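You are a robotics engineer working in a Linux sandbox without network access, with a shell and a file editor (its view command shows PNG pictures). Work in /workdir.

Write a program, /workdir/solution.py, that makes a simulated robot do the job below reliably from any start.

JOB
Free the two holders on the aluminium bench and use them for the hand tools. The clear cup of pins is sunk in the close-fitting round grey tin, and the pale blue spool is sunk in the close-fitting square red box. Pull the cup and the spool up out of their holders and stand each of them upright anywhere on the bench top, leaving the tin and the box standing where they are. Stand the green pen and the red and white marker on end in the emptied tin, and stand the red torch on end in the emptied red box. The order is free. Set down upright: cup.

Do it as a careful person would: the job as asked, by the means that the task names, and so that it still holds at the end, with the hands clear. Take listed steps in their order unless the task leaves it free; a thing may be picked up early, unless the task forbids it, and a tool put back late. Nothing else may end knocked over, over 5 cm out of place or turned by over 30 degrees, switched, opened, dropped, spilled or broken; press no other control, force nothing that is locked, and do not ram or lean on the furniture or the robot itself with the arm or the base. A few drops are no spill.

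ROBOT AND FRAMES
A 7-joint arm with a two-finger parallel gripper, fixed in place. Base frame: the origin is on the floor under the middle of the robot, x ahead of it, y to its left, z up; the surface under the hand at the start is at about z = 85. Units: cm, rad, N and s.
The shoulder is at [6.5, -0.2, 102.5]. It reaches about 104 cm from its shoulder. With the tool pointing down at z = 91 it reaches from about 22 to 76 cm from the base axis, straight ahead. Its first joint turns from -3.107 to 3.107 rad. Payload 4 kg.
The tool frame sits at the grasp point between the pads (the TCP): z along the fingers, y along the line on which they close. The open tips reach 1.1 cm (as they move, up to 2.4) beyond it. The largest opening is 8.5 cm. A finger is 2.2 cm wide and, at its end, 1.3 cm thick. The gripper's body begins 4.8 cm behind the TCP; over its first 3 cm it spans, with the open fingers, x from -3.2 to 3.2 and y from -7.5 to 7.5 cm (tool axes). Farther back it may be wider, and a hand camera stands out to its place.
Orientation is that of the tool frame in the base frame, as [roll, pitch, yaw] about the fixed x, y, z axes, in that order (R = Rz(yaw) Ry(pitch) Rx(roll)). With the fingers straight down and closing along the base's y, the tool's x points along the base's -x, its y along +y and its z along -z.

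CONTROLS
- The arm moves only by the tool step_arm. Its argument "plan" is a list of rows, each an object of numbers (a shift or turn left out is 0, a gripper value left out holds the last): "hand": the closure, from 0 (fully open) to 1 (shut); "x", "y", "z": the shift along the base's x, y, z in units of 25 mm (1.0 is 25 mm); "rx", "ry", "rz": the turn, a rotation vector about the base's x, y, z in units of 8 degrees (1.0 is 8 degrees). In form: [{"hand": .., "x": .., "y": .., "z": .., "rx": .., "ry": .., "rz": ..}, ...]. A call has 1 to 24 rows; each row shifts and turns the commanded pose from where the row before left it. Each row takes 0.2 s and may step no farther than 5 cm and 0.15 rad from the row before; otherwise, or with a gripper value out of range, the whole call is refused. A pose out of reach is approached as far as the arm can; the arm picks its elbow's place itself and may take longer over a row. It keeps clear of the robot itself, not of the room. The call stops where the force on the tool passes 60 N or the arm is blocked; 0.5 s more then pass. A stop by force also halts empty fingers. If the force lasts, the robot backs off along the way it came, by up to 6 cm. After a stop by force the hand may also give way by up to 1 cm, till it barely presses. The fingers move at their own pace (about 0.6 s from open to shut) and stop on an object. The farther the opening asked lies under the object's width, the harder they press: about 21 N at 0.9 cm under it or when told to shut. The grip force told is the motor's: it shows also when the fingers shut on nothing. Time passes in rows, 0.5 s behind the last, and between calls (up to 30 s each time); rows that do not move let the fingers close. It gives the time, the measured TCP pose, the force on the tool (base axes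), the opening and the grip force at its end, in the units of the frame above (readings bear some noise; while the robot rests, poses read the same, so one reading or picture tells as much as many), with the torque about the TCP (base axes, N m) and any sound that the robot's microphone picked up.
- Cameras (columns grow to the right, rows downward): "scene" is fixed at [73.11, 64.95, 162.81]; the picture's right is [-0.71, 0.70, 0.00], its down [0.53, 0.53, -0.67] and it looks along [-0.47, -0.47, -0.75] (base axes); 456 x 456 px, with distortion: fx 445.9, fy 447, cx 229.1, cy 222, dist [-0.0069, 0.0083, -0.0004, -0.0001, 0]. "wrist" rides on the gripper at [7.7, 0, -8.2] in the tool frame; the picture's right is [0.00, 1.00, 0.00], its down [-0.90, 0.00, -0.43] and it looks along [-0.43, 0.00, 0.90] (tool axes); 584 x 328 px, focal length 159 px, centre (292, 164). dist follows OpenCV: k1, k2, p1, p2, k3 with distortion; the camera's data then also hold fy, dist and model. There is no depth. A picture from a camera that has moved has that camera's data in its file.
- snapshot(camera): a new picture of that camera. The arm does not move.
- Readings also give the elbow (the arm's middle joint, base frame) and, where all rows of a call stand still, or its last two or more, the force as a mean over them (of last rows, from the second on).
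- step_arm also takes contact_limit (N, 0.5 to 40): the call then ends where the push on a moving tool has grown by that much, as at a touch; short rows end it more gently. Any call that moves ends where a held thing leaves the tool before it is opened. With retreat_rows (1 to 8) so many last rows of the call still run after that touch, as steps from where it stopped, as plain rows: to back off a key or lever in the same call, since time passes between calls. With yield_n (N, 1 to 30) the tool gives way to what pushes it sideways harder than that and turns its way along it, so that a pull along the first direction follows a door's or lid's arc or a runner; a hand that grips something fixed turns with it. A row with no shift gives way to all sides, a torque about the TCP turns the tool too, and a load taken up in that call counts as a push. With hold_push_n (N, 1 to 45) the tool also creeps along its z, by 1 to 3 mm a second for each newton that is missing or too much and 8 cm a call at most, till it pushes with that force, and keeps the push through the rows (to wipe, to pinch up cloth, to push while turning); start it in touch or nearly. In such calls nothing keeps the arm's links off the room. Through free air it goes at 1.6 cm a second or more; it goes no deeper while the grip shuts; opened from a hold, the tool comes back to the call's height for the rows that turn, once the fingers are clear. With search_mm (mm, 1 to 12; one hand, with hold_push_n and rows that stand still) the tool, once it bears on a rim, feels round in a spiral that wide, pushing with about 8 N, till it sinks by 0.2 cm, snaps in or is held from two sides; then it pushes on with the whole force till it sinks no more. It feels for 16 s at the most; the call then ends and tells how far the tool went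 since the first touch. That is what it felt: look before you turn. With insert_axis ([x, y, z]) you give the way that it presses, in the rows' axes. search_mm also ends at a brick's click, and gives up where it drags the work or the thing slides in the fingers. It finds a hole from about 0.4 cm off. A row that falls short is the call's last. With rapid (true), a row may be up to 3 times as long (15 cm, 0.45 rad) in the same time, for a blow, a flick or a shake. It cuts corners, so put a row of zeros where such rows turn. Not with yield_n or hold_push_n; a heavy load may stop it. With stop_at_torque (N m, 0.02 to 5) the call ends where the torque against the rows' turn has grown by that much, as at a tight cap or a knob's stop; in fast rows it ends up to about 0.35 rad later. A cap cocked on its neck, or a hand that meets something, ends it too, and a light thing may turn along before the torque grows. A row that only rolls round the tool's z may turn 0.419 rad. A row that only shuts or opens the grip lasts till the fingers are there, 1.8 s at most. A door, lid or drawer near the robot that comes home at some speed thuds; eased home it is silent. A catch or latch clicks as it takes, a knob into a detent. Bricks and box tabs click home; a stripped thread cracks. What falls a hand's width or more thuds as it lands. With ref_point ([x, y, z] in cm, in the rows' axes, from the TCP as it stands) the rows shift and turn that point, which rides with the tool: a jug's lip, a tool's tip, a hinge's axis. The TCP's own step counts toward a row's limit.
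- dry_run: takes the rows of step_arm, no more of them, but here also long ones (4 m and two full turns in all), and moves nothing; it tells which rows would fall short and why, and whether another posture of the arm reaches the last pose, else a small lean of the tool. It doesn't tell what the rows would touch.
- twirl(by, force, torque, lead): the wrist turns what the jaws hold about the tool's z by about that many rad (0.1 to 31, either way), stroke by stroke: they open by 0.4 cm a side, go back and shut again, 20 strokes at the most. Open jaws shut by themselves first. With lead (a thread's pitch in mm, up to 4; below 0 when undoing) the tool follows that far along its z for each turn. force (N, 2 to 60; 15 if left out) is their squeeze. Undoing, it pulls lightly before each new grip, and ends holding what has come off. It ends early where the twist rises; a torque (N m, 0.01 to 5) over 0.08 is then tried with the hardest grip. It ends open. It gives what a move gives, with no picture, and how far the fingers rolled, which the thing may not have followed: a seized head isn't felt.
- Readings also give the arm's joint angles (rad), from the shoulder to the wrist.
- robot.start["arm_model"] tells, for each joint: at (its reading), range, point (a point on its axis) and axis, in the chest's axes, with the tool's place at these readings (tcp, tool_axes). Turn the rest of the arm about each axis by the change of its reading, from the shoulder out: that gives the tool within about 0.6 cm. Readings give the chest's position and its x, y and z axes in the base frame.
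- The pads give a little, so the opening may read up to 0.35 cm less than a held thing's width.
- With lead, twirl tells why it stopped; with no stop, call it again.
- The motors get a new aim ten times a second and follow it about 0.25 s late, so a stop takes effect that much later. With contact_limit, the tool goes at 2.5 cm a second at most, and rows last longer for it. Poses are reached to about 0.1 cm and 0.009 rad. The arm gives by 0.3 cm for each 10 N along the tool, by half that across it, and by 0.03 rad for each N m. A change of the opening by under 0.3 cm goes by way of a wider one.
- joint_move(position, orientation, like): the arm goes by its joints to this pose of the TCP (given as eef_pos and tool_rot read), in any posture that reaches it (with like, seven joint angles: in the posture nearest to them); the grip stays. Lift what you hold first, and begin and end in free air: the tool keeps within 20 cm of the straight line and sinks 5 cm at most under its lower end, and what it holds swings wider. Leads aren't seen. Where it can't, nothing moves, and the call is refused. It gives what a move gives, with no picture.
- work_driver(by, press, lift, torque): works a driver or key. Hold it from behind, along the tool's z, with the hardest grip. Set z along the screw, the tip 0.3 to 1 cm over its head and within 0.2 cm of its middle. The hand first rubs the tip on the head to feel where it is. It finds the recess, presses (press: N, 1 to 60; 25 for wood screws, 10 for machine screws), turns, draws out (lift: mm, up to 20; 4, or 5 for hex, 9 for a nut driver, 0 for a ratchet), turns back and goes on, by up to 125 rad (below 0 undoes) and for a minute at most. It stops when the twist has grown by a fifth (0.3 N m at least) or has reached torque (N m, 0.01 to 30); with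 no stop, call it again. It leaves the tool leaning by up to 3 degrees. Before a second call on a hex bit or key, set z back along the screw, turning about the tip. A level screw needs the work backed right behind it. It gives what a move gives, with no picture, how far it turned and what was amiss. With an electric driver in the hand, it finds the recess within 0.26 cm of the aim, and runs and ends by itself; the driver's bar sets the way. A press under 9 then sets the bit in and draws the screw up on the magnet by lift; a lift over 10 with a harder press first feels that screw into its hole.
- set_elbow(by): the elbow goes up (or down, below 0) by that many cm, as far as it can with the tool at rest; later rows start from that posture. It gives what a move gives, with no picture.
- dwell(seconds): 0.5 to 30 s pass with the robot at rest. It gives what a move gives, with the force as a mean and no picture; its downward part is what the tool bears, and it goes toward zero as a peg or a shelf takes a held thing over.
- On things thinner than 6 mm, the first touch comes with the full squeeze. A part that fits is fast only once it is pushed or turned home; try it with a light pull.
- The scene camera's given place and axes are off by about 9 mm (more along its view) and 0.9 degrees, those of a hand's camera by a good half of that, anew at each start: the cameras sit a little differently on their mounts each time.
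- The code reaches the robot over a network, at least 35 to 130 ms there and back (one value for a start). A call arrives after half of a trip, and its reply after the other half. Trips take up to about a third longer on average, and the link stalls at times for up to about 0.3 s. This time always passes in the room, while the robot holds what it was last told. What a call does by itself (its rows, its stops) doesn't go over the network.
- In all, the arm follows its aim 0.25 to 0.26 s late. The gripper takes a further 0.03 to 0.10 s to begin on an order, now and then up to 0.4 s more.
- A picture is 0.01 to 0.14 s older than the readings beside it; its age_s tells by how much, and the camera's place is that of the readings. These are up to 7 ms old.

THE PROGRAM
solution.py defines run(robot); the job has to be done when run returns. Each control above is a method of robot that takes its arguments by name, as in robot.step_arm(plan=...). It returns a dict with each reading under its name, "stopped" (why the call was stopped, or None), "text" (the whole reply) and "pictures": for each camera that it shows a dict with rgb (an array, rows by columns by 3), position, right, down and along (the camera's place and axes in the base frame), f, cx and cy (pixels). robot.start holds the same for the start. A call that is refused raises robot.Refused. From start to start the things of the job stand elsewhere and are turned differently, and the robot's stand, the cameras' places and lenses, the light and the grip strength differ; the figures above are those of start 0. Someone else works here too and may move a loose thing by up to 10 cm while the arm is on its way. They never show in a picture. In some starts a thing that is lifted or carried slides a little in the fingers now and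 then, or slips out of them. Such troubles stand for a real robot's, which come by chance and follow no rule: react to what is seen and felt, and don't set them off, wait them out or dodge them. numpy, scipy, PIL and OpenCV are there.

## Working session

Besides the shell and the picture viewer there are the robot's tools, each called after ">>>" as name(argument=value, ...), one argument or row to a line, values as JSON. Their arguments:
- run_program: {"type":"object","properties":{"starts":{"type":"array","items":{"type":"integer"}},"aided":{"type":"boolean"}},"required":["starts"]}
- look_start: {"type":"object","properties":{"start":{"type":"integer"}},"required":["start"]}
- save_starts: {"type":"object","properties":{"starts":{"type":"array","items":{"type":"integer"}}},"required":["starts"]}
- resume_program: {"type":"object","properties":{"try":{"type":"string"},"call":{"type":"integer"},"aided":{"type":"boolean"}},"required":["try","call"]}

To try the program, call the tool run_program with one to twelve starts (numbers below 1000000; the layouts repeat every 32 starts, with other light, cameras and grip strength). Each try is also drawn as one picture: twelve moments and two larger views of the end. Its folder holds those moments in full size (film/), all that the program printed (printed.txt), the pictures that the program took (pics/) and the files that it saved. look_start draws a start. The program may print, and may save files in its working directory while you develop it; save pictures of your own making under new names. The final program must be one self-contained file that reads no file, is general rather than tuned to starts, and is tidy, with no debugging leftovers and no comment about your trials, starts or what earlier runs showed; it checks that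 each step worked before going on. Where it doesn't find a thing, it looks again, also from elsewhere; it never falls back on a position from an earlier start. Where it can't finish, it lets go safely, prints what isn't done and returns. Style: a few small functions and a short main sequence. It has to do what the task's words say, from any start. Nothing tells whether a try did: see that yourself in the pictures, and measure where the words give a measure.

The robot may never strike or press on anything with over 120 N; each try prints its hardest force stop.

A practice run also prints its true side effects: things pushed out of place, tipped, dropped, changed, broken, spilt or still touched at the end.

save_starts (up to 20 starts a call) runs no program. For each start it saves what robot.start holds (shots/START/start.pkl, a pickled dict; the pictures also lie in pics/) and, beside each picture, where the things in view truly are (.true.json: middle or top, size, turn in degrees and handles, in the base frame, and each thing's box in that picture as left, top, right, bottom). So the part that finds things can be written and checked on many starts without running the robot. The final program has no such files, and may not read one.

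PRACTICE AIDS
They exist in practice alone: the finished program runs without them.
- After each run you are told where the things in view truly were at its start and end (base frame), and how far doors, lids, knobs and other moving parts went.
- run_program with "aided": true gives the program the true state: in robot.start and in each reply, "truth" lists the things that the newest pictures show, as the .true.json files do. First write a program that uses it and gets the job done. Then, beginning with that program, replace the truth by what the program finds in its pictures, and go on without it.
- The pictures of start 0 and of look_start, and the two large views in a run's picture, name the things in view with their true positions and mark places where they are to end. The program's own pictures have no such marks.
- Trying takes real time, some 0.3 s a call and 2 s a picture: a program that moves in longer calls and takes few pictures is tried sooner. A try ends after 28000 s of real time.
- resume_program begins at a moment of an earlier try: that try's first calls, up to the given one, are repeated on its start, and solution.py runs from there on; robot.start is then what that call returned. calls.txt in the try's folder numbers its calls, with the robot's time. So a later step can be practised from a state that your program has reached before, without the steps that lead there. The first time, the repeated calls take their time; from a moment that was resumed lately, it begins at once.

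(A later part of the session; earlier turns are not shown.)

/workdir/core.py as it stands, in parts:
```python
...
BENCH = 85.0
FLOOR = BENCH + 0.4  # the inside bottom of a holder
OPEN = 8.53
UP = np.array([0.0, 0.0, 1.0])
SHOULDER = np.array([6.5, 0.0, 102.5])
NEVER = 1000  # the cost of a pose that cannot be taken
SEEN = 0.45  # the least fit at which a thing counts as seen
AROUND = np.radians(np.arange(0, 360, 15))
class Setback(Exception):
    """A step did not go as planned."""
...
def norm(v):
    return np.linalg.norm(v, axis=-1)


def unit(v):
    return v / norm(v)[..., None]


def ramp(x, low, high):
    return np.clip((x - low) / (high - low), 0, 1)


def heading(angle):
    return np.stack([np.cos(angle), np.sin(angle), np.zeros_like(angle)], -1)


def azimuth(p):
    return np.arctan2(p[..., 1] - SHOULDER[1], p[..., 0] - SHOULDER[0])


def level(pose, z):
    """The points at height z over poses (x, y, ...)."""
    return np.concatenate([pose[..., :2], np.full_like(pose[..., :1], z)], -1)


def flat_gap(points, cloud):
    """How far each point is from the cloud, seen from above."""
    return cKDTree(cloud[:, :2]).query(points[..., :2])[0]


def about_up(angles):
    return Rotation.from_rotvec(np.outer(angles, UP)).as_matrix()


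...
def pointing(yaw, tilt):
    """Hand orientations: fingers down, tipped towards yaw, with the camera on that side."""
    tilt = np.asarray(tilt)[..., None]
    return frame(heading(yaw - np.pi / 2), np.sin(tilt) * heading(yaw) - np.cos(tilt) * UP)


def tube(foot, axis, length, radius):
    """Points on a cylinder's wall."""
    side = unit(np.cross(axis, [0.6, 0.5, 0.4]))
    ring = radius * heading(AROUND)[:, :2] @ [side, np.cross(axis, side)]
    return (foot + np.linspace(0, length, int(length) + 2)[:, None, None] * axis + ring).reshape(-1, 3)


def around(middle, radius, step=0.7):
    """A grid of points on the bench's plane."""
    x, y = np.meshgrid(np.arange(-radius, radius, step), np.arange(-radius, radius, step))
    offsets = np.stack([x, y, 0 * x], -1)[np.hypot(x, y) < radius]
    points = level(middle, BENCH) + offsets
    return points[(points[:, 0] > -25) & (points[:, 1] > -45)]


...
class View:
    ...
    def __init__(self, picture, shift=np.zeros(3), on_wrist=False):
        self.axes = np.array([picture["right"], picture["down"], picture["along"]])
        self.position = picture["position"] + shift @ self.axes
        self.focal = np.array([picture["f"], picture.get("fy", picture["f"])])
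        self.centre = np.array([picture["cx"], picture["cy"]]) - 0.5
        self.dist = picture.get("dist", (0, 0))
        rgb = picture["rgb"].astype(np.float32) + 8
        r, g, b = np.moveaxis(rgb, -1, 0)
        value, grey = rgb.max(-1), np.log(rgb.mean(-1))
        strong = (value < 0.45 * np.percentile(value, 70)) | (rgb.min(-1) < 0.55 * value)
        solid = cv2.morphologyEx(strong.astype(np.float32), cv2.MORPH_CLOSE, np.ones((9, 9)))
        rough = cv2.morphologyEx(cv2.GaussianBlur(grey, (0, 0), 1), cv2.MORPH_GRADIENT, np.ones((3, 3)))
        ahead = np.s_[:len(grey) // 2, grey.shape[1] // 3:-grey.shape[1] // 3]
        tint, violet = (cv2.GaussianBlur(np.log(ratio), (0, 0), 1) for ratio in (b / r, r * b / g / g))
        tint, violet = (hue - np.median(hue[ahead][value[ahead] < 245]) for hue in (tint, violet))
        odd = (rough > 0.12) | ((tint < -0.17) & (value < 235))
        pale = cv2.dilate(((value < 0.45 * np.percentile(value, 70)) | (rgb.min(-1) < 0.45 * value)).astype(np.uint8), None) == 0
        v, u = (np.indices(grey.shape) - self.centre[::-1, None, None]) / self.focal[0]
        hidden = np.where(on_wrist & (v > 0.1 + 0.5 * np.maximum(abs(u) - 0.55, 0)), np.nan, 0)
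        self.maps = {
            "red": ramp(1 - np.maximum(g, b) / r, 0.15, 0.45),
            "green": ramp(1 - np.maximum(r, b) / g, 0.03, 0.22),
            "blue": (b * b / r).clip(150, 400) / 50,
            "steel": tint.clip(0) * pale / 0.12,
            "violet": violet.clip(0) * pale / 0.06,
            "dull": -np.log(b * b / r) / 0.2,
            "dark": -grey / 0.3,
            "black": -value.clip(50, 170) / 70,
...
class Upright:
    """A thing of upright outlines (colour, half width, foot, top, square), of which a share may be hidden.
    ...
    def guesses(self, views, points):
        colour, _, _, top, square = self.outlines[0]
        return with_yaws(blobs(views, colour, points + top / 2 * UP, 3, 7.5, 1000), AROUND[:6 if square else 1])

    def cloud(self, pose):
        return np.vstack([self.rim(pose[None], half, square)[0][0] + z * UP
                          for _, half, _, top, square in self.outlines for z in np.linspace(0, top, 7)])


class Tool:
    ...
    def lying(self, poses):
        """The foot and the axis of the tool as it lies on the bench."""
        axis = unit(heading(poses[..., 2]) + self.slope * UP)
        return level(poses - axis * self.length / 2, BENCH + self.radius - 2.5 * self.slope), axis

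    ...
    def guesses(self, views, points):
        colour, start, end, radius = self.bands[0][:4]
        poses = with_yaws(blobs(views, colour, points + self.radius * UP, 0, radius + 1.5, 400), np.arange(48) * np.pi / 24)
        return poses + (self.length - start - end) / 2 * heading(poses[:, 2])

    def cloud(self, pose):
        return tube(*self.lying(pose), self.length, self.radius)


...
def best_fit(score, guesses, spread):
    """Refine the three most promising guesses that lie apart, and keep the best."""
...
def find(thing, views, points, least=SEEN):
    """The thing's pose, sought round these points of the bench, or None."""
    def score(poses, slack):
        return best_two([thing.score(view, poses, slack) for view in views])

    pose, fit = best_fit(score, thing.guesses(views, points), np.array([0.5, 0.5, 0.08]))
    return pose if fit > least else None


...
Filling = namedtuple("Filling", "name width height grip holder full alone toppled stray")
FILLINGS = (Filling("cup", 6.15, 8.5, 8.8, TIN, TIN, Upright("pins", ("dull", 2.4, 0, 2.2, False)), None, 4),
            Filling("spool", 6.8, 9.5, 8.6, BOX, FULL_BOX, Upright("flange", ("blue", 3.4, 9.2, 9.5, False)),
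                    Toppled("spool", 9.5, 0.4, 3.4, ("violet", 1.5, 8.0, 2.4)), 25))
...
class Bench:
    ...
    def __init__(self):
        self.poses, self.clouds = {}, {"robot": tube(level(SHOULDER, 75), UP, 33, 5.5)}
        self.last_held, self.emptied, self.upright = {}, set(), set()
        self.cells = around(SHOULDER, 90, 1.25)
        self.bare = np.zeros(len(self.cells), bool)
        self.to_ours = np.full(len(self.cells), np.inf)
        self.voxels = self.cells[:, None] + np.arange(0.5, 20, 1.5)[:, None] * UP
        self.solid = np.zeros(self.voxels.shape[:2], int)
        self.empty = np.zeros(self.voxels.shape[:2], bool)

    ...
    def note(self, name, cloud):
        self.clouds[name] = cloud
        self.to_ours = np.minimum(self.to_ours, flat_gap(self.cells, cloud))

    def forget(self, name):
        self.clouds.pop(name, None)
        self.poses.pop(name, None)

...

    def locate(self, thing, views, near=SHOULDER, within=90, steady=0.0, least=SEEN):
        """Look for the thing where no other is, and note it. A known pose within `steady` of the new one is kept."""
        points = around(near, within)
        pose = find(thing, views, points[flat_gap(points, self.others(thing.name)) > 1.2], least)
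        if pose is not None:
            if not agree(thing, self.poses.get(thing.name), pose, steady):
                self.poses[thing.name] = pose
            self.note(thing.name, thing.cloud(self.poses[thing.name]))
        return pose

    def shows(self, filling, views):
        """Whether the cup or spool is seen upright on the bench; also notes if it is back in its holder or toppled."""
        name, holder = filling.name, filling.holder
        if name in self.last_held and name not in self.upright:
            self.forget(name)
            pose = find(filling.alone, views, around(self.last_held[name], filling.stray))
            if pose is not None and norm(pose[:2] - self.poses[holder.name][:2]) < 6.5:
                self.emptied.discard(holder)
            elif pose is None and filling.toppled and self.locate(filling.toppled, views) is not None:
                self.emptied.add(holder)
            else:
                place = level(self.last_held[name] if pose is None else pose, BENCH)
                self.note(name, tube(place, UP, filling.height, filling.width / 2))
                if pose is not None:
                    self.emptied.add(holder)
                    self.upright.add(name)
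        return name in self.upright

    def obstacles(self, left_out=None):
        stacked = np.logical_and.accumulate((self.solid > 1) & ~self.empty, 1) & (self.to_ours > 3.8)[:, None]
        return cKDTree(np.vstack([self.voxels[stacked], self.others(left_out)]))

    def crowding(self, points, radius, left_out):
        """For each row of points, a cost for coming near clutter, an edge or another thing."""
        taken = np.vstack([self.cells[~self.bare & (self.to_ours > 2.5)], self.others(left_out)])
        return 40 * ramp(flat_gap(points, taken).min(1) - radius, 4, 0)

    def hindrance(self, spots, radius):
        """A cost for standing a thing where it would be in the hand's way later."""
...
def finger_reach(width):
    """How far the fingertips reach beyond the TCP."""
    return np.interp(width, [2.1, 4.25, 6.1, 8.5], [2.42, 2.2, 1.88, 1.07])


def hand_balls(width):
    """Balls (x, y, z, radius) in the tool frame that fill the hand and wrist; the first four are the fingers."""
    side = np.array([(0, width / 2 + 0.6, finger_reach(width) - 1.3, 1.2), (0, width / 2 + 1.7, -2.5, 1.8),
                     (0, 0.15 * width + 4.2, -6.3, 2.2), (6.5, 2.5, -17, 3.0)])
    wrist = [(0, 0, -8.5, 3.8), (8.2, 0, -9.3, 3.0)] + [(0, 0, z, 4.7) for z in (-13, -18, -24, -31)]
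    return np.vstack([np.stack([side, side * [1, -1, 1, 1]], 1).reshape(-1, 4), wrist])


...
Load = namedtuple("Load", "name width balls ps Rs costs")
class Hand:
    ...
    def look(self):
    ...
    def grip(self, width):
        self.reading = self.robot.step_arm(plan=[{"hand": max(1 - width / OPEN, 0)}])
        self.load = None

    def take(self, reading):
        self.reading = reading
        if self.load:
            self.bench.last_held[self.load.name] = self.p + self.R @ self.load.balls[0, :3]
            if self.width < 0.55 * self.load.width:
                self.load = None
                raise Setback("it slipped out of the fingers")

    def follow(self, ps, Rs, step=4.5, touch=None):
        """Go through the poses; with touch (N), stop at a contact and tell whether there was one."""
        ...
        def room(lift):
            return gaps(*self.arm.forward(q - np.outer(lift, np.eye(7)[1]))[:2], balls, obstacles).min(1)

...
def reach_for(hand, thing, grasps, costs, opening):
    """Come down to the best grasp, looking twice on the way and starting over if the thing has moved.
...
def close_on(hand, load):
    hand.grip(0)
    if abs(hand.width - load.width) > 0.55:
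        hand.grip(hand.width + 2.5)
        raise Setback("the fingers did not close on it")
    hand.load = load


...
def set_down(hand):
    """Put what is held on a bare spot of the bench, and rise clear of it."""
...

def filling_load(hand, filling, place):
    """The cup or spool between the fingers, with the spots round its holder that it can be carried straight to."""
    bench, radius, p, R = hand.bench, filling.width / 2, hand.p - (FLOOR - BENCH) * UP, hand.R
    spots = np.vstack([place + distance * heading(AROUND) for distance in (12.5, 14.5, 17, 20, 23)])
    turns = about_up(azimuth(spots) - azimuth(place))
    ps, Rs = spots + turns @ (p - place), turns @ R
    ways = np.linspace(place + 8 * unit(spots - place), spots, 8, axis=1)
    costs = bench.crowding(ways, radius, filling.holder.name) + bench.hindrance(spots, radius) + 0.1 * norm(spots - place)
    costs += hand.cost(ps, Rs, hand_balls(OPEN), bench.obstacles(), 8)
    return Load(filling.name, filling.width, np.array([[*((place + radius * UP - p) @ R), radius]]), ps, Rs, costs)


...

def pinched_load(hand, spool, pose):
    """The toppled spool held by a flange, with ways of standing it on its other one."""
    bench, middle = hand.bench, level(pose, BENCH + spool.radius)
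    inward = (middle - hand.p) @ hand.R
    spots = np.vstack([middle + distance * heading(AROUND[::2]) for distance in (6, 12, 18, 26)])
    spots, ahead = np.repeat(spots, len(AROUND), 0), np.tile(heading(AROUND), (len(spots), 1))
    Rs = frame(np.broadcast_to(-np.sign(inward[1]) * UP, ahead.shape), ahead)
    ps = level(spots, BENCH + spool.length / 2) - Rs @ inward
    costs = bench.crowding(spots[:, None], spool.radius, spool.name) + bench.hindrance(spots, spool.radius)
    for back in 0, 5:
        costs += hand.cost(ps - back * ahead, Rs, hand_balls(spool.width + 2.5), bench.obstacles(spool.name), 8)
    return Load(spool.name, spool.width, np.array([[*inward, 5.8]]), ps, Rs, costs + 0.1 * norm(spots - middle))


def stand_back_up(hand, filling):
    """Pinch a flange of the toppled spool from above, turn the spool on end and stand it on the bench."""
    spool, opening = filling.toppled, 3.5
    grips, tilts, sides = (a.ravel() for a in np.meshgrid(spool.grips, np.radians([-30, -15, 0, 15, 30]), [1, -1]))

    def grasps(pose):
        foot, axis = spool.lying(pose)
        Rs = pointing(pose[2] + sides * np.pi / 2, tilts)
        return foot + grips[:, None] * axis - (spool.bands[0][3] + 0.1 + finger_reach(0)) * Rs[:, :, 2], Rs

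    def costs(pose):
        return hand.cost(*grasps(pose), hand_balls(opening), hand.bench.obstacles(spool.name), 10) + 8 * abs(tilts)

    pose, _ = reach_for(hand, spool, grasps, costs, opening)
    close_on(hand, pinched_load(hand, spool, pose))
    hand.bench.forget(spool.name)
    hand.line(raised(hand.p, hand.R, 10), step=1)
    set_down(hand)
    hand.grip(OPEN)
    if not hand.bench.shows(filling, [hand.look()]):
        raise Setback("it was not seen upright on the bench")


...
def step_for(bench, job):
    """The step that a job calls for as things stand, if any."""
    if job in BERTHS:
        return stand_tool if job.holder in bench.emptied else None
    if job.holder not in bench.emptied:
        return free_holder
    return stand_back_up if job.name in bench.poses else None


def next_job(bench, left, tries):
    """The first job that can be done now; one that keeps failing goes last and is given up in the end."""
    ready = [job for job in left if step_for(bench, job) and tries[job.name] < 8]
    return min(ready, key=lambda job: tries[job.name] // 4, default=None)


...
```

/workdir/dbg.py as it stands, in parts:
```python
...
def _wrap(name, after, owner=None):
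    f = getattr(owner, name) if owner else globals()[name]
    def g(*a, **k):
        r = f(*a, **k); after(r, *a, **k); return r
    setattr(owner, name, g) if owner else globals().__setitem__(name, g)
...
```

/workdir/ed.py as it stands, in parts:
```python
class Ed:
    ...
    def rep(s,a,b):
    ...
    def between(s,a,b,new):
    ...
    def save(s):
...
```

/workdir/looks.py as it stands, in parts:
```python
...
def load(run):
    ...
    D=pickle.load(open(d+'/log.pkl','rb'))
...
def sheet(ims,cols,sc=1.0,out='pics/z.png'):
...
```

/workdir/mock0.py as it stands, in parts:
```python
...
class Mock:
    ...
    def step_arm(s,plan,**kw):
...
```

```bash
cd /workdir && cat dbg.py && cat summ.py && cat ed.py && ls runs | tail -30
```

```text
# ================================================================ development wrapper
import pickle as _pk, time as _tm, traceback as _tb
_L = open('log.txt', 'w'); _D = {'looks': [], 'finds': []}; _T = {}; _last = {}
_N = dict(tin='scrap tin', box='reject box', torch='torch', pen='pen', marker='marker pen', cup='pin cup', pins='pin cup', flange='sleeving spool', spool='sleeving spool')
def _log(*a): print(*a, file=_L, flush=True)
def _r(x, n=1): return np.round(np.asarray(x, float), n).tolist()
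class _Spy:
    def __init__(s, robot): s.r = robot; s.start = robot.start; s.Refused = robot.Refused; s.now = robot.start; s.up(robot.start); _D['start'] = {k: v for k, v in robot.start.items() if k != 'pictures'}
    def up(s, r):
        for t in r.get('truth', []): _T[t['name']] = t
    def snapshot(s, camera):
        r = s.r.snapshot(camera=camera); s.up(r); pic = dict(r['pictures'][camera]); pic['rgb'] = cv2.imencode('.png', pic['rgb'])[1]
        _D['looks'].append(dict(camera=camera, pic=pic, truth=dict(_T), fresh=[t['name'] for t in r.get('truth', [])], reading={k: v for k, v in s.now.items() if k not in ('pictures', 'truth', 'text')}))
        return r
    def __getattr__(s, n):
        def f(**k):
            try: r = getattr(s.r, n)(**k)
            except s.Refused as x: _log('  REFUSED', n, str(x)[:100], _r(k.get('like', []))); raise
            s.now = r
            snd = [l for l in r['text'].split('\n') if 'sound' in l or 'hear' in l]
            what = 'grip %.2f' % k['plan'][0]['hand'] if 'plan' in k and 'hand' in k['plan'][0] else '%s %d' % (n[:4], len(k.get('plan', [])))
            _log('    ', what, 't%.0f' % r['t'], _r(r['eef_pos']), 'w', r['width'], 'F', _r(r['force'], 0), 'q', _r(r['joint angles']), (r['stopped'] or '')[:60], *snd, 'LIKE %.2f' % abs(np.array(k['like']) - r['joint angles']).max() if 'like' in k else '')
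            return r
        return f
def _wrap(name, after, owner=None):
    f = getattr(owner, name) if owner else globals()[name]
    def g(*a, **k):
        r = f(*a, **k); after(r, *a, **k); return r
    setattr(owner, name, g) if owner else globals().__setitem__(name, g)
def _truth(*names):
    for n in names:
        t = _T.get(_N[n])
        if t: _log('  TRUTH', n, t['centre'], 'yaw', t['yaw'], 'tilt', t['tilt'], 'z', t['foot_top_z'])
def _found(r, thing, views, points, *a):
    t = _T.get(_N[thing.name]); x, fit = _last.pop('fit', (np.zeros(3), -1)); e = ''
    if t:
        m = 90 if thing.name == 'box' else 360
        e = 'err %s %.0f' % (_r(x[:2] - t['centre'][:2], 2), 0 if thing.name in ('tin', 'pins', 'flange', 'spool') else (np.degrees(x[2]) - t['yaw'] - 180 * (thing.name == 'torch') + m / 2) % m - m / 2)
    _log('  FIND', thing.name, 'look', len(_D['looks']) - 1, 'n', len(views), _r(x), 'fit %.2f' % fit, e, 'NONE' if r is None else '')
    _D['finds'].append((thing.name, len(getattr(thing, 'outlines', ())), len(_D['looks']) - 1, len(views), None if len(points) > 3000 else points.mean(0)))
def _stood(r, hand, berth, views):
    _log('  STAND', berth.tool.name, 'look', len(_D['looks']) - 1, _r(_last['fit'][0]), 'fit %.2f' % _last['fit'][1]); _truth(berth.tool.name, berth.holder.name)
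def _colours(r, hand, tool):
    t = _T.get(_N[tool.name]); b = hand.load.balls; first = hand.p[2] < 92
    _D.setdefault('held', []).append(dict(look=len(_D['looks']) - 1, name=tool.name, balls=b, colours=r, first=first, alpha=_last.get('alpha', 0)))
    if first: _last['col'] = r; _pivot(hand, tool); return
    ch = np.sum(_last['col'] - r > 0.6)
    if not t: _log('  CHANGE', tool.name, '%d' % ch); return
    c = (np.array(t['centre']) - hand.p) @ hand.R
    _log('  SLIDE', tool.name, _r(c - b[:, :3].mean(0)), 'h %.1f' % (t['foot_top_z'][1] - t['foot_top_z'][0]), 'dz %.1f' % (t['foot_top_z'][0] - (hand.p + hand.R @ b[0, :3])[2]), 'change %d' % ch)
_PIVOTS = {}
def _pivot(hand, tool):
    todo = _PIVOTS.get(tool.name); _last['alpha'] = 0
    if not todo: return
    a = _last['alpha'] = todo.pop(0); load = hand.load; foot, top = load.balls[[0, -1], :3]; axis = unit(top - foot); pinch = foot - foot[0] / axis[0] * axis
    _log('  PIVOT', tool.name, a); hand.grip(tool.width + 1.5)
    R = hand.R @ Rotation.from_rotvec([0, -np.radians(a) * np.sign(axis[0]), 0]).as_matrix()
    hand.line(hand.p + (hand.R - R) @ pinch + 0.012 * abs(a) * UP, R, step=0.5); hand.grip(0); hand.load = load
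_wrap('held_colours', _colours)
_wrap('best_fit', lambda r, *a: _last.update(fit=r)); _wrap('find', _found); _wrap('find_standing', _stood)
_wrap('camera_shift', lambda r, *a: (_D.setdefault('cal', []).append(r), _log('     CAL', _r(r[0], 2), '%.2f' % r[1])))
_wrap('close_on', lambda r, hand, thing: (_last.update(tool=thing.name), _log('  HELD', thing.name, hand.width, 'tilt %.0f' % np.degrees(np.arccos(-hand.R[2, 2])), 'cam', 'up' if hand.R[2, 0] > 0.05 else 'dn' if hand.R[2, 0] < -0.05 else '-')))
_wrap('lower', lambda r, hand, p, *a: _log('  LOWER %.2f' % (hand.p[2] - p[2]), r))
_wrap('free_holder', lambda r, hand, f: _truth(f.name, f.holder.name))
_wrap('stand_back_up', lambda r, hand, f: _truth(f.name, f.holder.name)); _wrap('insert', lambda r, hand, b, p, *a: _log('  INSERT', b.name, r, '%.1f' % (hand.p[2] - p[2])))
_DROP = [1]
if _DROP:
    BERTHS = (); _follow = Hand.follow
    def _dropping(hand, ps, Rs, **k):
        if _DROP and hand.load and hand.load.name == 'spool' and len(ps) > 10:
            _DROP.pop(); share = np.random.default_rng(int(abs(hand.p[0]) * 1000)).uniform(0.3, 0.8); _log('  DROP %.2f' % share)
            _follow(hand, [*ps[:11], ps[10] + share * (ps[11] - ps[10])], Rs[:12], **k); load = hand.load; hand.grip(OPEN); hand.load = load
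            hand.reading = hand.robot.step_arm(plan=[{'hand': 1.0}]); _follow(hand, ps[12:13], Rs[12:13], **k)
        return _follow(hand, ps, Rs, **k)
    Hand.follow = _dropping
_run = run; _print = print
def print(*a, **k):
    _print(*a, **k)
    if 'file' not in k: _print('  PRINT', *a, file=_L, flush=True)
def run(robot):
    t0 = _tm.process_time()
    try: _run(_Spy(robot))
    except Exception as x: _log(_tb.format_exc()); _print('CRASH', repr(x))
    finally:
        if _T: _truth('cup', 'spool', 'tin', 'box', 'torch', 'pen', 'marker')
        _log('  CPU %.0f' % (_tm.process_time() - t0)); _pk.dump(_D, open('log.pkl', 'wb'))
import sys,glob,re
for run in sys.argv[1:]:
  for d in sorted(glob.glob('runs/%03d_start*'%int(run)),key=lambda d:int(d.split('start')[1])):
    L=open(d+'/log.txt').read().split('\n'); out=[]
    for l in L:
        w=l.split()
        if not w: continue
        if w[0]=='PRINT': out.append('['+' '.join(w[1:]).replace('its top end is hard to get at, so it is laid elsewhere first','aux').replace('it has shifted in the fingers, so it is laid down and taken anew','shift').replace('it slipped out of the fingers','slip')[:44]+']')
        if w[0]=='HELD': out.append('%s%s%s'%(w[1][:2],w[4],w[6][0]))
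        if w[0]=='LOWER' and (abs(float(w[1]))>0.6 or w[2]!='True'): out.append('low'+w[1])
        if w[0]=='SLIDE':
            v=eval(re.search(r'\[.*?\]',l).group())
            if max(map(abs,v))>0.7: out.append('SLIDE%s h%s dz%s'%(v,w[w.index('h')+1],w[w.index('dz')+1]))
        if w[0] in('SLIDE','CHANGE'): out.append('c'+w[-1])
        if w[0]=='PIVOT': out.append('P'+w[-1])
        if w[0]=='INSERT' and (w[2]!='True' or abs(float(w[3]))>0.8): out.append('ins'+w[3])
        if w[0]=='Traceback': out.append('CRASH')
        if w[0]=='CPU': out.append('cpu'+w[1])
    T=[l for l in L if l.startswith('  TRUTH')][-7:]
    top={l.split()[1]:eval(l[l.index(' z ')+3:])[1] for l in T}
    print(d.split('start')[1]+':',' '.join(out),' '.join('%s%.1f'%(k[:2],top[k]) for k in top if k not in('tin','box')))
class Ed:
    def __init__(s,f='core.py'): s.f=f; s.s=open(f).read()
    def rep(s,a,b):
        assert s.s.count(a)==1,(s.s.count(a),a); s.s=s.s.replace(a,b)
    def between(s,a,b,new):
        i=s.s.index(a); j=s.s.index(b,i) if b else len(s.s); s.s=s.s[:i]+new+s.s[j:]
    def save(s):
        open(s.f,'w').write(s.s); compile(s.s,s.f,'exec')
        open('solution.py','w').write(open('core.py').read()+open('dbg.py').read())
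014_start9
015_start13
015_start18
015_start2
015_start29
015_start3
015_start9
016_start10
016_start11
016_start15
016_start16
016_start17
016_start19
016_start20
016_start21
016_start24
016_start25
016_start26
016_start27
017_start17
018_start10
018_start11
018_start21
018_start26
019_start10
019_start11
019_start17
019_start21
019_start24
019_start25
```

```bash
cd /workdir && for d in runs/019_start11 runs/019_start25 runs/016_start17 runs/014_start3; do echo $d; grep -nE "TRUTH spool|FIND spool|DROP|HELD|PRINT" $d/log.txt | head -14; done; cat looks.py; cat shots/0/pics/000_scene.true.json | head -c 3000
```

```text
runs/019_start11
29:  HELD cup 6.1 tilt 0 cam -
50:  HELD spool 6.77 tilt 0 cam -
51:  DROP 0.48
56:  PRINT spool: it slipped out of the fingers
70:  FIND spool look 14 n 5 [73.5, 20.8, 2.4] fit 1.00 err [-0.26, 0.24] 0 
75:  FIND spool look 15 n 1 [74.0, 20.3, 2.4] fit 0.87 err [0.15, -0.27] 0 
78:  FIND spool look 16 n 1 [73.8, 20.3, 2.4] fit 0.93 err [0.0, -0.26] 0 
82:  HELD spool 0.32 tilt 15 cam dn
97:  TRUTH spool [100.0, 20.2, 89.7] yaw 146.0 tilt 180 z [85.0, 94.5]
109:  PRINT Done.
111:  TRUTH spool [100.0, 20.2, 89.7] yaw 146.0 tilt 180 z [85.0, 94.5]
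runs/019_start25
27:  HELD cup 6.1 tilt 0 cam -
48:  HELD spool 6.76 tilt 0 cam -
49:  DROP 0.59
54:  PRINT spool: it slipped out of the fingers
67:  FIND spool look 14 n 5 [57.7, 38.6, 0.9] fit 1.03 err [-0.46, 0.22] 0 
72:  FIND spool look 15 n 1 [58.3, 38.3, 0.9] fit 0.77 err [0.12, -0.15] 0 
75:  FIND spool look 16 n 1 [58.3, 38.3, 0.9] fit 0.95 err [0.06, -0.07] 0 
79:  HELD spool 0.27 tilt 0 cam -
95:  TRUTH spool [71.8, 60.4, 89.7] yaw -146.0 tilt 180 z [85.0, 94.5]
107:  PRINT Done.
109:  TRUTH spool [71.8, 60.4, 89.7] yaw -146.0 tilt 180 z [85.0, 94.5]
runs/016_start17
31:  HELD cup 6.16 tilt 0 cam -
52:  HELD spool 6.67 tilt 0 cam -
54:  PRINT spool: it slipped out of the fingers
91:  HELD torch 2.94 tilt 10 cam dn
93:  PRINT torch: it slipped out of the fingers
130:  HELD torch 2.96 tilt 10 cam dn
163:  PRINT pen: the fingers did not close on it
198:  HELD pen 1.2 tilt 0 cam -
200:  PRINT pen: it slipped out of the fingers
234:  HELD pen 0.99 tilt 0 cam -
236:  PRINT pen: its top end is hard to get at, so it is laid elsewhere first
278:  HELD pen 0.95 tilt 10 cam up
311:  HELD marker 1.99 tilt 20 cam up
331:  PRINT Not put in place: spool.
runs/014_start3
29:  HELD cup 6.18 tilt 0 cam -
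54:  HELD spool 6.68 tilt 0 cam -
58:  PRINT spool: it slipped out of the fingers
99:  HELD torch 2.98 tilt 10 cam dn
134:  HELD pen 0.91 tilt 20 cam up
136:  PRINT pen: it slipped out of the fingers
171:  HELD pen 0.91 tilt 20 cam up
183:  PRINT pen: it did not reach the bottom of the tin
226:  HELD pen 0.92 tilt 20 cam dn
259:  HELD marker 1.99 tilt 10 cam dn
261:  PRINT marker: it slipped out of the fingers
294:  HELD marker 1.96 tilt 20 cam dn
317:  PRINT Not put in place: spool.
319:  TRUTH spool [64.5, 9.4, 88.4] yaw -152.0 tilt 90 z [83.6, 93.2]
import sys,pickle,cv2,numpy as np,glob
def load(run):
    d=glob.glob('runs/%03d_*'%int(run))[0] if str(run).isdigit() else run
    D=pickle.load(open(d+'/log.pkl','rb'))
    for l in D['looks']: l['pic']['rgb']=cv2.imdecode(l['pic']['rgb'],1)
    return D
def sheet(ims,cols,sc=1.0,out='pics/z.png'):
    H=max(i.shape[0] for i in ims); W=max(i.shape[1] for i in ims)
    ims=[cv2.copyMakeBorder(i,0,H-i.shape[0],0,W-i.shape[1],0) for i in ims]
    while len(ims)%cols: ims.append(np.zeros_like(ims[0]))
    im=np.vstack([np.hstack(ims[i:i+cols]) for i in range(0,len(ims),cols)])
    cv2.imwrite(out,cv2.resize(im,None,fx=sc,fy=sc,interpolation=cv2.INTER_AREA)[:,:,::-1])
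if __name__=='__main__':
    ims=[]
    for a in sys.argv[3:]:
        run,ks=a.split(':'); D=load(run)
        for k in ks.split(','):
            im=D['looks'][int(k)]['pic']['rgb'].copy()
            if im.shape[0]>400: im=cv2.resize(im,(328,328),interpolation=cv2.INTER_AREA)
            cv2.putText(im,run+':'+k,(3,14),0,0.5,(255,255,0),2); ims.append(im)
    sheet(ims,int(sys.argv[1]),float(sys.argv[2]))
{"time_s": 0.0, "things": [{"name": "pin cup", "centre": [33.6, 37.1, 89.7], "size": [6.2, 6.0, 8.5], "yaw": -45.0, "tilt": 0, "foot_top_z": [85.4, 93.9], "box": [256, 257, 289, 292]}, {"name": "aluminium bench top", "top": [47.0, 36.9, 85.0], "size": [120.7, 75.7], "yaw": -45.0}, {"name": "sleeving spool", "centre": [49.1, 31.5, 90.1], "size": [6.8, 6.8, 9.5], "yaw": -45.0, "tilt": 0, "foot_top_z": [85.4, 94.9], "box": [169, 283, 210, 330]}, {"name": "marker pen", "centre": [16.0, 47.5, 85.9], "size": [13.5, 2.0, 1.8], "yaw": 16.0, "tilt": 0, "foot_top_z": [85.0, 86.8], "box": [347, 248, 376, 300]}, {"name": "scrap tin", "centre": [33.6, 37.1, 88.5], "size": [7.6, 7.4, 7.0], "yaw": -45.0, "tilt": 0, "foot_top_z": [85.0, 92.0], "box": [251, 262, 291, 311]}, {"name": "pen", "centre": [2.0, 40.2, 85.5], "size": [14.2, 1.2, 1.0], "yaw": 68.0, "tilt": 0, "foot_top_z": [85.0, 86.0], "box": [352, 199, 389, 243]}, {"name": "torch", "centre": [55.6, 7.7, 87.2], "size": [16.7, 4.4, 4.4], "yaw": -169.0, "tilt": 0, "foot_top_z": [85.0, 89.4], "handles": [[57.8, 8.2, 86.8]], "box": [58, 233, 126, 301]}, {"name": "reject box", "centre": [49.1, 31.5, 87.9], "size": [7.8, 7.8, 5.7], "yaw": -45.0, "tilt": 0, "foot_top_z": [85.0, 90.7], "box": [167, 293, 213, 345]}, {"name": "hopper lid", "centre": [16.8, 68.2, 99.0], "handles": [[10.8, 62.2, 99.0]], "moves": "turns", "axis": [-0.71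, 0.71, 0.0], "pivot": [22.9, 74.3, 99.0], "now": -0.0, "shut_open": [0.0, 112.0], "box": [447, 262, 464, 308]}]}
```

```bash
cd /workdir && python - <<'E'
from looks import *
ims=[]
for run,ks in (('runs/019_start11',(15,16,17)),('runs/019_start25',(15,16,17))):
    D=load(run)
    for k in ks:
        im=D['looks'][k]['pic']['rgb'][:240,150:434]
        ims.append(cv2.resize(im,None,fx=2,fy=2,interpolation=cv2.INTER_CUBIC))
sheet(ims,3,0.9)
E
```

```text
(no output)
```

View /workdir/pics/z.png

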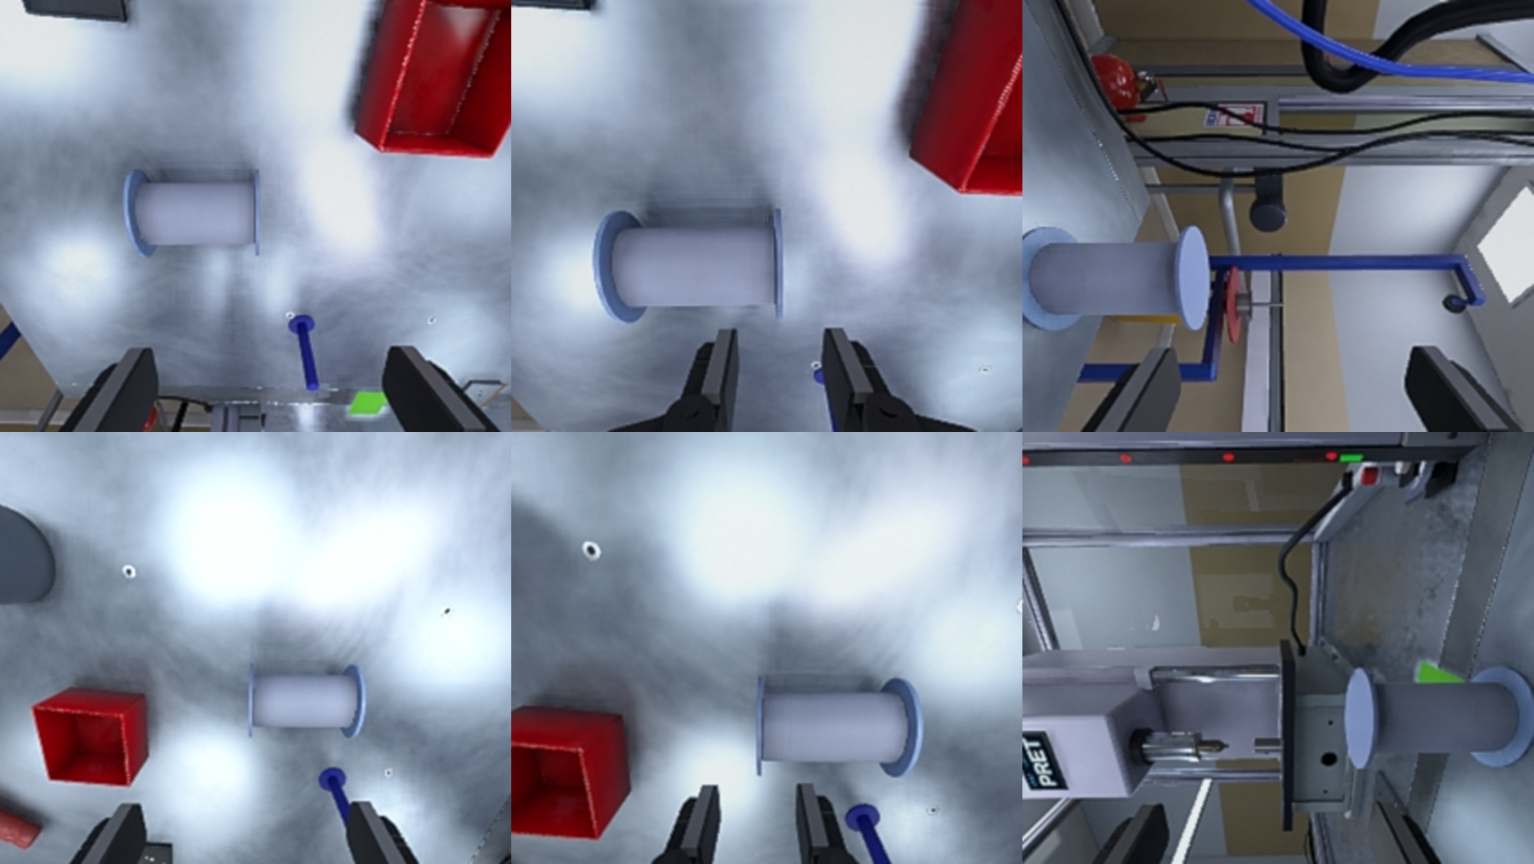

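```bash
cd /workdir && ls runs/016_start17 runs/014_start3; cat runs/016_start17/printed.txt; sed -n 48,62p runs/016_start17/log.txt | cut -c1-170; sed -n 50,64p runs/014_start3/log.txt | cut -c1-170; grep -h "PRINT.*slipped" runs/0{08,09,10,11,12,13,14,15,16}_*/log.txt | sort | uniq -c; ls -d runs/0{08,09,10,11,12,13,14,15,16}_* | wc -l
```

```text
runs/014_start3:
calls.txt
film
film.png
log.pkl
log.txt
pics
printed.txt
solution.py

runs/016_start17:
calls.txt
film
film.png
log.pkl
log.txt
pics
printed.txt
solution.py
spool: it slipped out of the fingers
torch: it slipped out of the fingers
pen: the fingers did not close on it
pen: it slipped out of the fingers
pen: its top end is hard to get at, so it is laid elsewhere first
Not put in place: spool.
  FIND box look 9 n 1 [57.3, 28.9, 0.8] fit 0.70 err [0.04, -0.07] -1 
     step 1 t78 [57.4, 29.0, 97.0] w 8.52 F [-0.0, 0.0, 0.0] q [0.5, 0.7, 0.0, 1.0, -0.0, 1.4, -1.0]  
     step 11 t81 [57.4, 29.0, 93.9] w 8.52 F [-0.0, -1.0, -1.0] q [0.5, 0.8, -0.0, 1.1, 0.0, 1.3, -1.0]  
     grip 1.00 t82 [57.4, 29.0, 94.0] w 6.67 F [0.0, -1.0, 1.0] q [0.5, 0.7, -0.0, 1.1, 0.0, 1.3, -1.0]  
  HELD spool 6.67 tilt 0 cam -
     step 19 t88 [52.8, 45.4, 95.3] w 0.0 F [-0.0, 0.0, 1.0] q [0.8, 0.9, -0.0, 0.7, 0.0, 1.5, -1.0] stopped in row 19: the held thing left the tool; the command 
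  PRINT spool: it slipped out of the fingers
     dwel 0 t90 [52.8, 45.4, 95.3] w 0.0 F [-0.0, 1.0, 1.0] q [0.8, 0.9, -0.0, 0.7, 0.0, 1.5, -1.0]  
     step 3 t91 [51.2, 43.7, 105.3] w 0.0 F [0.0, 0.0, -1.0] q [0.8, 0.9, -0.0, 0.5, 0.0, 1.8, -1.0]  
     grip 0.00 t93 [51.2, 43.7, 105.3] w 8.52 F [0.0, 0.0, 1.0] q [0.8, 0.9, -0.0, 0.5, 0.0, 1.8, -1.0]  
     join 0 t95 [30.0, 51.4, 111.9] w 8.52 F [-0.0, 0.0, 1.0] q [1.1, 0.5, -0.1, 0.9, 0.0, 1.6, -0.5]  LIKE 0.04
  REFUSED joint_move it found no way there; nothing moved [1.5, 0.2, -0.0, 1.3, -0.0, 1.4, 0.0]
     step 7 t97 [9.9, 47.9, 115.1] w 8.52 F [-0.0, 1.0, -1.0] q [1.3, 0.2, -0.3, 1.3, 0.1, 1.4, -0.1]  
     join 0 t100 [17.8, 28.9, 115.0] w 8.52 F [0.0, -0.0, 0.0] q [1.2, -0.2, -0.0, 1.7, -0.0, 1.4, 0.0]  LIKE 0.02
     join 0 t102 [38.9, 40.7, 115.0] w 8.52 F [-0.0, 0.0, -0.0] q [0.9, 0.3, 0.0, 1.2, -0.0, 1.4, 0.0]  LIKE 0.02
  FIND box look 9 n 1 [52.4, 35.3, 0.8] fit 0.72 err [0.06, -0.06] 0 
     step 1 t88 [52.4, 35.4, 97.1] w 8.5 F [-1.0, -0.0, -1.0] q [0.7, 0.7, 0.0, 1.1, -0.0, 1.4, 0.4]  
     step 11 t90 [52.3, 35.4, 93.8] w 8.5 F [-1.0, 1.0, 0.0] q [0.7, 0.7, 0.0, 1.1, 0.0, 1.3, 0.4]  
     grip 1.00 t92 [52.3, 35.4, 93.8] w 6.68 F [0.0, -0.0, -0.0] q [0.7, 0.7, 0.0, 1.1, 0.0, 1.3, 0.4]  
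  HELD spool 6.68 tilt 0 cam -
     step 11 t95 [52.3, 35.3, 102.1] w 6.68 F [-0.0, -0.0, -2.0] q [0.7, 0.7, 0.0, 0.9, 0.0, 1.5, 0.4]  
     join 0 t96 [52.2, 35.3, 103.9] w 6.68 F [-0.0, -1.0, -1.0] q [0.7, 0.7, 0.0, 0.9, 0.0, 1.5, 0.4]  LIKE 0.00
     join 0 t98 [57.5, 16.0, 103.0] w 0.01 F [-0.0, 0.0, 1.0] q [0.3, 0.6, 0.0, 1.2, 0.0, 1.4, 0.4] the held thing left the tool; the commanded pose is now the  LIKE 0.00
  PRINT spool: it slipped out of the fingers
     dwel 0 t101 [57.5, 16.0, 103.0] w 0.01 F [0.0, -1.0, -0.0] q [0.3, 0.6, 0.0, 1.2, 0.0, 1.4, 0.4]  
     step 1 t102 [57.5, 16.0, 107.0] w 0.01 F [0.0, 1.0, 1.0] q [0.3, 0.5, 0.0, 1.0, 0.0, 1.5, 0.4]  
     grip 0.00 t103 [57.5, 16.0, 107.0] w 8.5 F [-1.0, -0.0, -0.0] q [0.3, 0.5, 0.0, 1.1, 0.0, 1.5, 0.4]  
     join 0 t105 [52.3, 14.1, 115.0] w 8.5 F [-0.0, -1.0, -0.0] q [0.3, 0.2, 0.0, 1.3, -0.0, 1.4, 0.0]  LIKE 0.02
     join 0 t108 [32.0, 17.5, 115.0] w 8.5 F [-0.0, -1.0, -1.0] q [0.5, -0.2, -0.0, 1.7, -0.0, 1.4, 0.0]  LIKE 0.04
     join 0 t110 [38.8, 40.8, 115.0] w 8.5 F [-1.0, -0.0, -0.0] q [0.9, 0.3, -0.0, 1.2, 0.0, 1.4, -0.0]  LIKE 0.03
      4   PRINT marker: it slipped out of the fingers
     11   PRINT pen: it slipped out of the fingers
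      4   PRINT spool: it slipped out of the fingers
      3   PRINT torch: it slipped out of the fingers
58
```

```bash
cd /workdir && cp core.py core_v4.py && python - <<'E'
from ed import Ed
e=Ed()
e.between('''        value, grey = rgb.max(-1)''','''        self.maps = {''','''        value, grey = rgb.max(-1), np.log(rgb.mean(-1))
        dim, saturation = value < 0.45 * np.percentile(value, 70), 1 - rgb.min(-1) / value
        solid = cv2.morphologyEx(np.float32(dim | (saturation > 0.45)), cv2.MORPH_CLOSE, np.ones((9, 9)))
        pale = cv2.erode(np.float32(~dim & (saturation <= 0.55)), None)
        rough = cv2.morphologyEx(cv2.GaussianBlur(grey, (0, 0), 1), cv2.MORPH_GRADIENT, np.ones((3, 3)))
        ahead = np.s_[:len(grey) // 2, grey.shape[1] // 3:-grey.shape[1] // 3]
        tint, violet = (cv2.GaussianBlur(np.log(ratio), (0, 0), 1) for ratio in (b / r, r * b / g / g))
        tint, violet = (hue - np.median(hue[ahead][value[ahead] < 245]) for hue in (tint, violet))
        odd = (rough > 0.12) | ((tint < -0.17) & (value < 235))
        v, u = (np.indices(grey.shape) - self.centre[::-1, None, None]) / self.focal[0]
        hidden = np.where(on_wrist & (v > 0.1 + 0.5 * np.maximum(abs(u) - 0.55, 0)), np.nan, 0)
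''')
e.rep('''NEVER = 1000  #''','''MAPPED = 90  # how far round the shoulder the bench is searched and mapped
NEVER = 1000  #''')
e.rep('''    pose, fit = best_fit(score, thing.guesses(views, points), np.array([0.5, 0.5, 0.08]))
''','''    if not len(points):
        return None
    pose, fit = best_fit(score, thing.guesses(views, points), np.array([0.5, 0.5, 0.08]))
''')
e.rep('Upright("pins", (','Upright("cup", (')
e.rep('Upright("flange", (','Upright("spool", (')
e.rep('''        self.last_held, self.emptied, self.upright = {}, set(), set()
        self.cells = around(SHOULDER, 90, 1.25)''','''        self.last_held = {}
        self.emptied, self.slipped, self.toppled, self.placed = set(), set(), set(), set()
        self.cells = around(SHOULDER, MAPPED, 1.25)''')
e.rep('near=SHOULDER, within=90,','near=SHOULDER, within=MAPPED,')
e.between('''    def shows(self, filling, views):''','''    def obstacles(''','''    def trace(self, filling, views):
        """Note where the cup or spool has ended up: back in its holder, on its side, or upright on the bench."""
        name, holder = filling.name, filling.holder
        self.forget(name)
        self.toppled.discard(name)
        pose = find(filling.alone, views, around(self.last_held[name], filling.stray))
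        if pose is not None and norm(pose[:2] - self.poses[holder.name][:2]) < 6.5:
            self.emptied.discard(holder)
        elif pose is None and filling.toppled and self.locate(filling.toppled, views) is not None:
            self.emptied.add(holder)
            self.toppled.add(name)
        else:
            place = level(self.last_held[name] if pose is None else pose, BENCH)
            self.note(name, tube(place, UP, filling.height, filling.width / 2))
            if pose is not None:
                self.emptied.add(holder)
                self.poses[name] = pose

    def shows(self, filling, views):
        """Whether the cup or spool has been seen upright on the bench after being set down there."""
        name = filling.name
        if name in self.last_held and name not in self.placed:
            self.trace(filling, views)
            if name in self.poses and name not in self.toppled | self.slipped:
                self.placed.add(name)
        return name in self.placed

''')
e.rep('''        return 40 * ramp(flat_gap(points, taken).min(1) - radius, 4, 0)''','''        room = np.minimum(flat_gap(points, taken), MAPPED - 5 - norm((points - SHOULDER)[..., :2]))
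        return 40 * ramp(room.min(1) - radius, 4, 0)''')
e.rep('''            if self.width < 0.55 * self.load.width:
''','''            if self.width < 0.55 * self.load.width:
                self.bench.slipped.add(self.load.name)
''')
e.rep('''    hand.load = load


def lower''','''    hand.load = load
    hand.bench.slipped.discard(load.name)


def lower''')
e.between('def filling_load(','def pinched_load(','''def filling_load(hand, filling, source, place):
    """The cup or spool between the fingers, with the spots round its place that it can be carried straight to."""
    bench, radius, p, R = hand.bench, filling.width / 2, hand.p - (FLOOR - BENCH) * UP, hand.R
    spots = np.vstack([place + distance * heading(AROUND) for distance in (12.5, 14.5, 17, 20, 23)])
    turns = about_up(azimuth(spots) - azimuth(place))
    ps, Rs = spots + turns @ (p - place), turns @ R
    ways = np.linspace(place + 8 * unit(spots - place), spots, 8, axis=1)
    costs = bench.crowding(ways, radius, source.name) + bench.hindrance(spots, radius) + 0.1 * norm(spots - place)
    costs += hand.cost(ps, Rs, hand_balls(OPEN), bench.obstacles(), 8)
    return Load(filling.name, filling.width, np.array([[*((place + radius * UP - p) @ R), radius]]), ps, Rs, costs)


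def take_out(hand, filling):
    """Lift the cup or the spool from its holder, or from where it landed, carry it low and stand it on the bench."""
    bench, holder = hand.bench, filling.holder
    source, rise = filling.alone if holder in bench.emptied else filling.full, holder.top - FLOOR + 2
    yaws, tilts = (a.ravel() for a in np.meshgrid(AROUND, np.radians([0, 10, 20, 30, 40, 50])))
    Rs = pointing(yaws, tilts)
    Rs, tilts = np.concatenate([Rs, Rs * [-1, -1, 1]]), np.tile(tilts, 2)

    def grasps(pose):
        return np.tile(level(pose, FLOOR + filling.grip), (len(Rs), 1)), Rs

    def costs(pose):
        return hand.cost(*grasps(pose), hand_balls(OPEN), bench.obstacles(source.name), rise + 1) + 8 * tilts

    pose, _ = reach_for(hand, source, grasps, costs, OPEN)
    load = filling_load(hand, filling, source, level(pose, BENCH))
    close_on(hand, load)
    bench.forget(filling.name)
    start, goal, goal_R = hand.p, load.ps[load.costs.argmin()], load.Rs[load.costs.argmin()]
    pull = start + np.r_[np.linspace(0.8, rise, 10), rise][:, None] * UP
    clear = pull[-1] + 10.5 * unit((goal - start) * [1, 1, 0])
    try:
        hand.follow([*pull, clear, clear, goal + 2 * UP], [hand.R] * 13 + [goal_R], step=3)
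    finally:
        if norm((hand.p - start)[:2]) > 4:
            bench.emptied.add(holder)
            bench.note(holder.name, holder.cloud(bench.poses[holder.name]))
    set_down(hand)
    views = [hand.look()]
    bench.locate(holder, views, bench.poses[holder.name], 3, steady=0.8)
    if not bench.shows(filling, views):
        raise Setback("it was not seen upright on the bench")


''')
e.between('def stand_back_up(','''    pose, _ = reach_for(hand, spool''','''def stand_back_up(hand, filling):
    """Pinch the toppled spool's top flange from above, turn the spool on end and stand it on the bench.

    Both ends look alike; the one farther from the holder is taken for the top.
    """
    spool, opening = filling.toppled, 3.5
    grips, tilts, sides = (a.ravel() for a in np.meshgrid(spool.grips, np.radians([-30, -15, 0, 15, 30]), [1, -1]))

    def grasps(pose):
        foot, axis = spool.lying(pose)
        Rs = pointing(pose[2] + sides * np.pi / 2, tilts)
        return foot + grips[:, None] * axis - (spool.bands[0][3] + 0.1 + finger_reach(0)) * Rs[:, :, 2], Rs

    def costs(pose):
        outward = (pose - hand.bench.poses[filling.holder.name])[:2] @ heading(pose[2])[:2]
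        cost = hand.cost(*grasps(pose), hand_balls(opening), hand.bench.obstacles(spool.name), 10)
        return cost + 8 * abs(tilts) + 30 * (outward * (grips - spool.length / 2) < 0)

''')
e.between('''    if job.holder not in bench.emptied:
        return free_holder''','''def next_job''','''    if job.name in bench.toppled:
        return stand_back_up
    return take_out if job.name in bench.poses or job.holder not in bench.emptied else None


''')
e.save()
d=Ed('dbg.py')
d.rep("_wrap('free_holder',","_wrap('take_out',")
d.rep("('tin', 'pins', 'flange', 'spool')","('tin', 'cup', 'spool')")
d.rep("hand.grip(OPEN); hand.load = load\n            hand.reading = hand.robot.step_arm(plan=[{'hand': 1.0}]); _follow(hand, ps[12:13], Rs[12:13], **k)","hand.grip(OPEN); hand.bench.slipped.add('spool'); raise Setback('it slipped out of the fingers')")
d.rep("uniform(0.3, 0.8)","uniform(0.35, 1.0)")
d.save()
E
python -m pyflakes core.py 2>&1 | head; awk 'length>120' core.py | wc -l
```

```text
python3.13: No module named pyflakes
6
```

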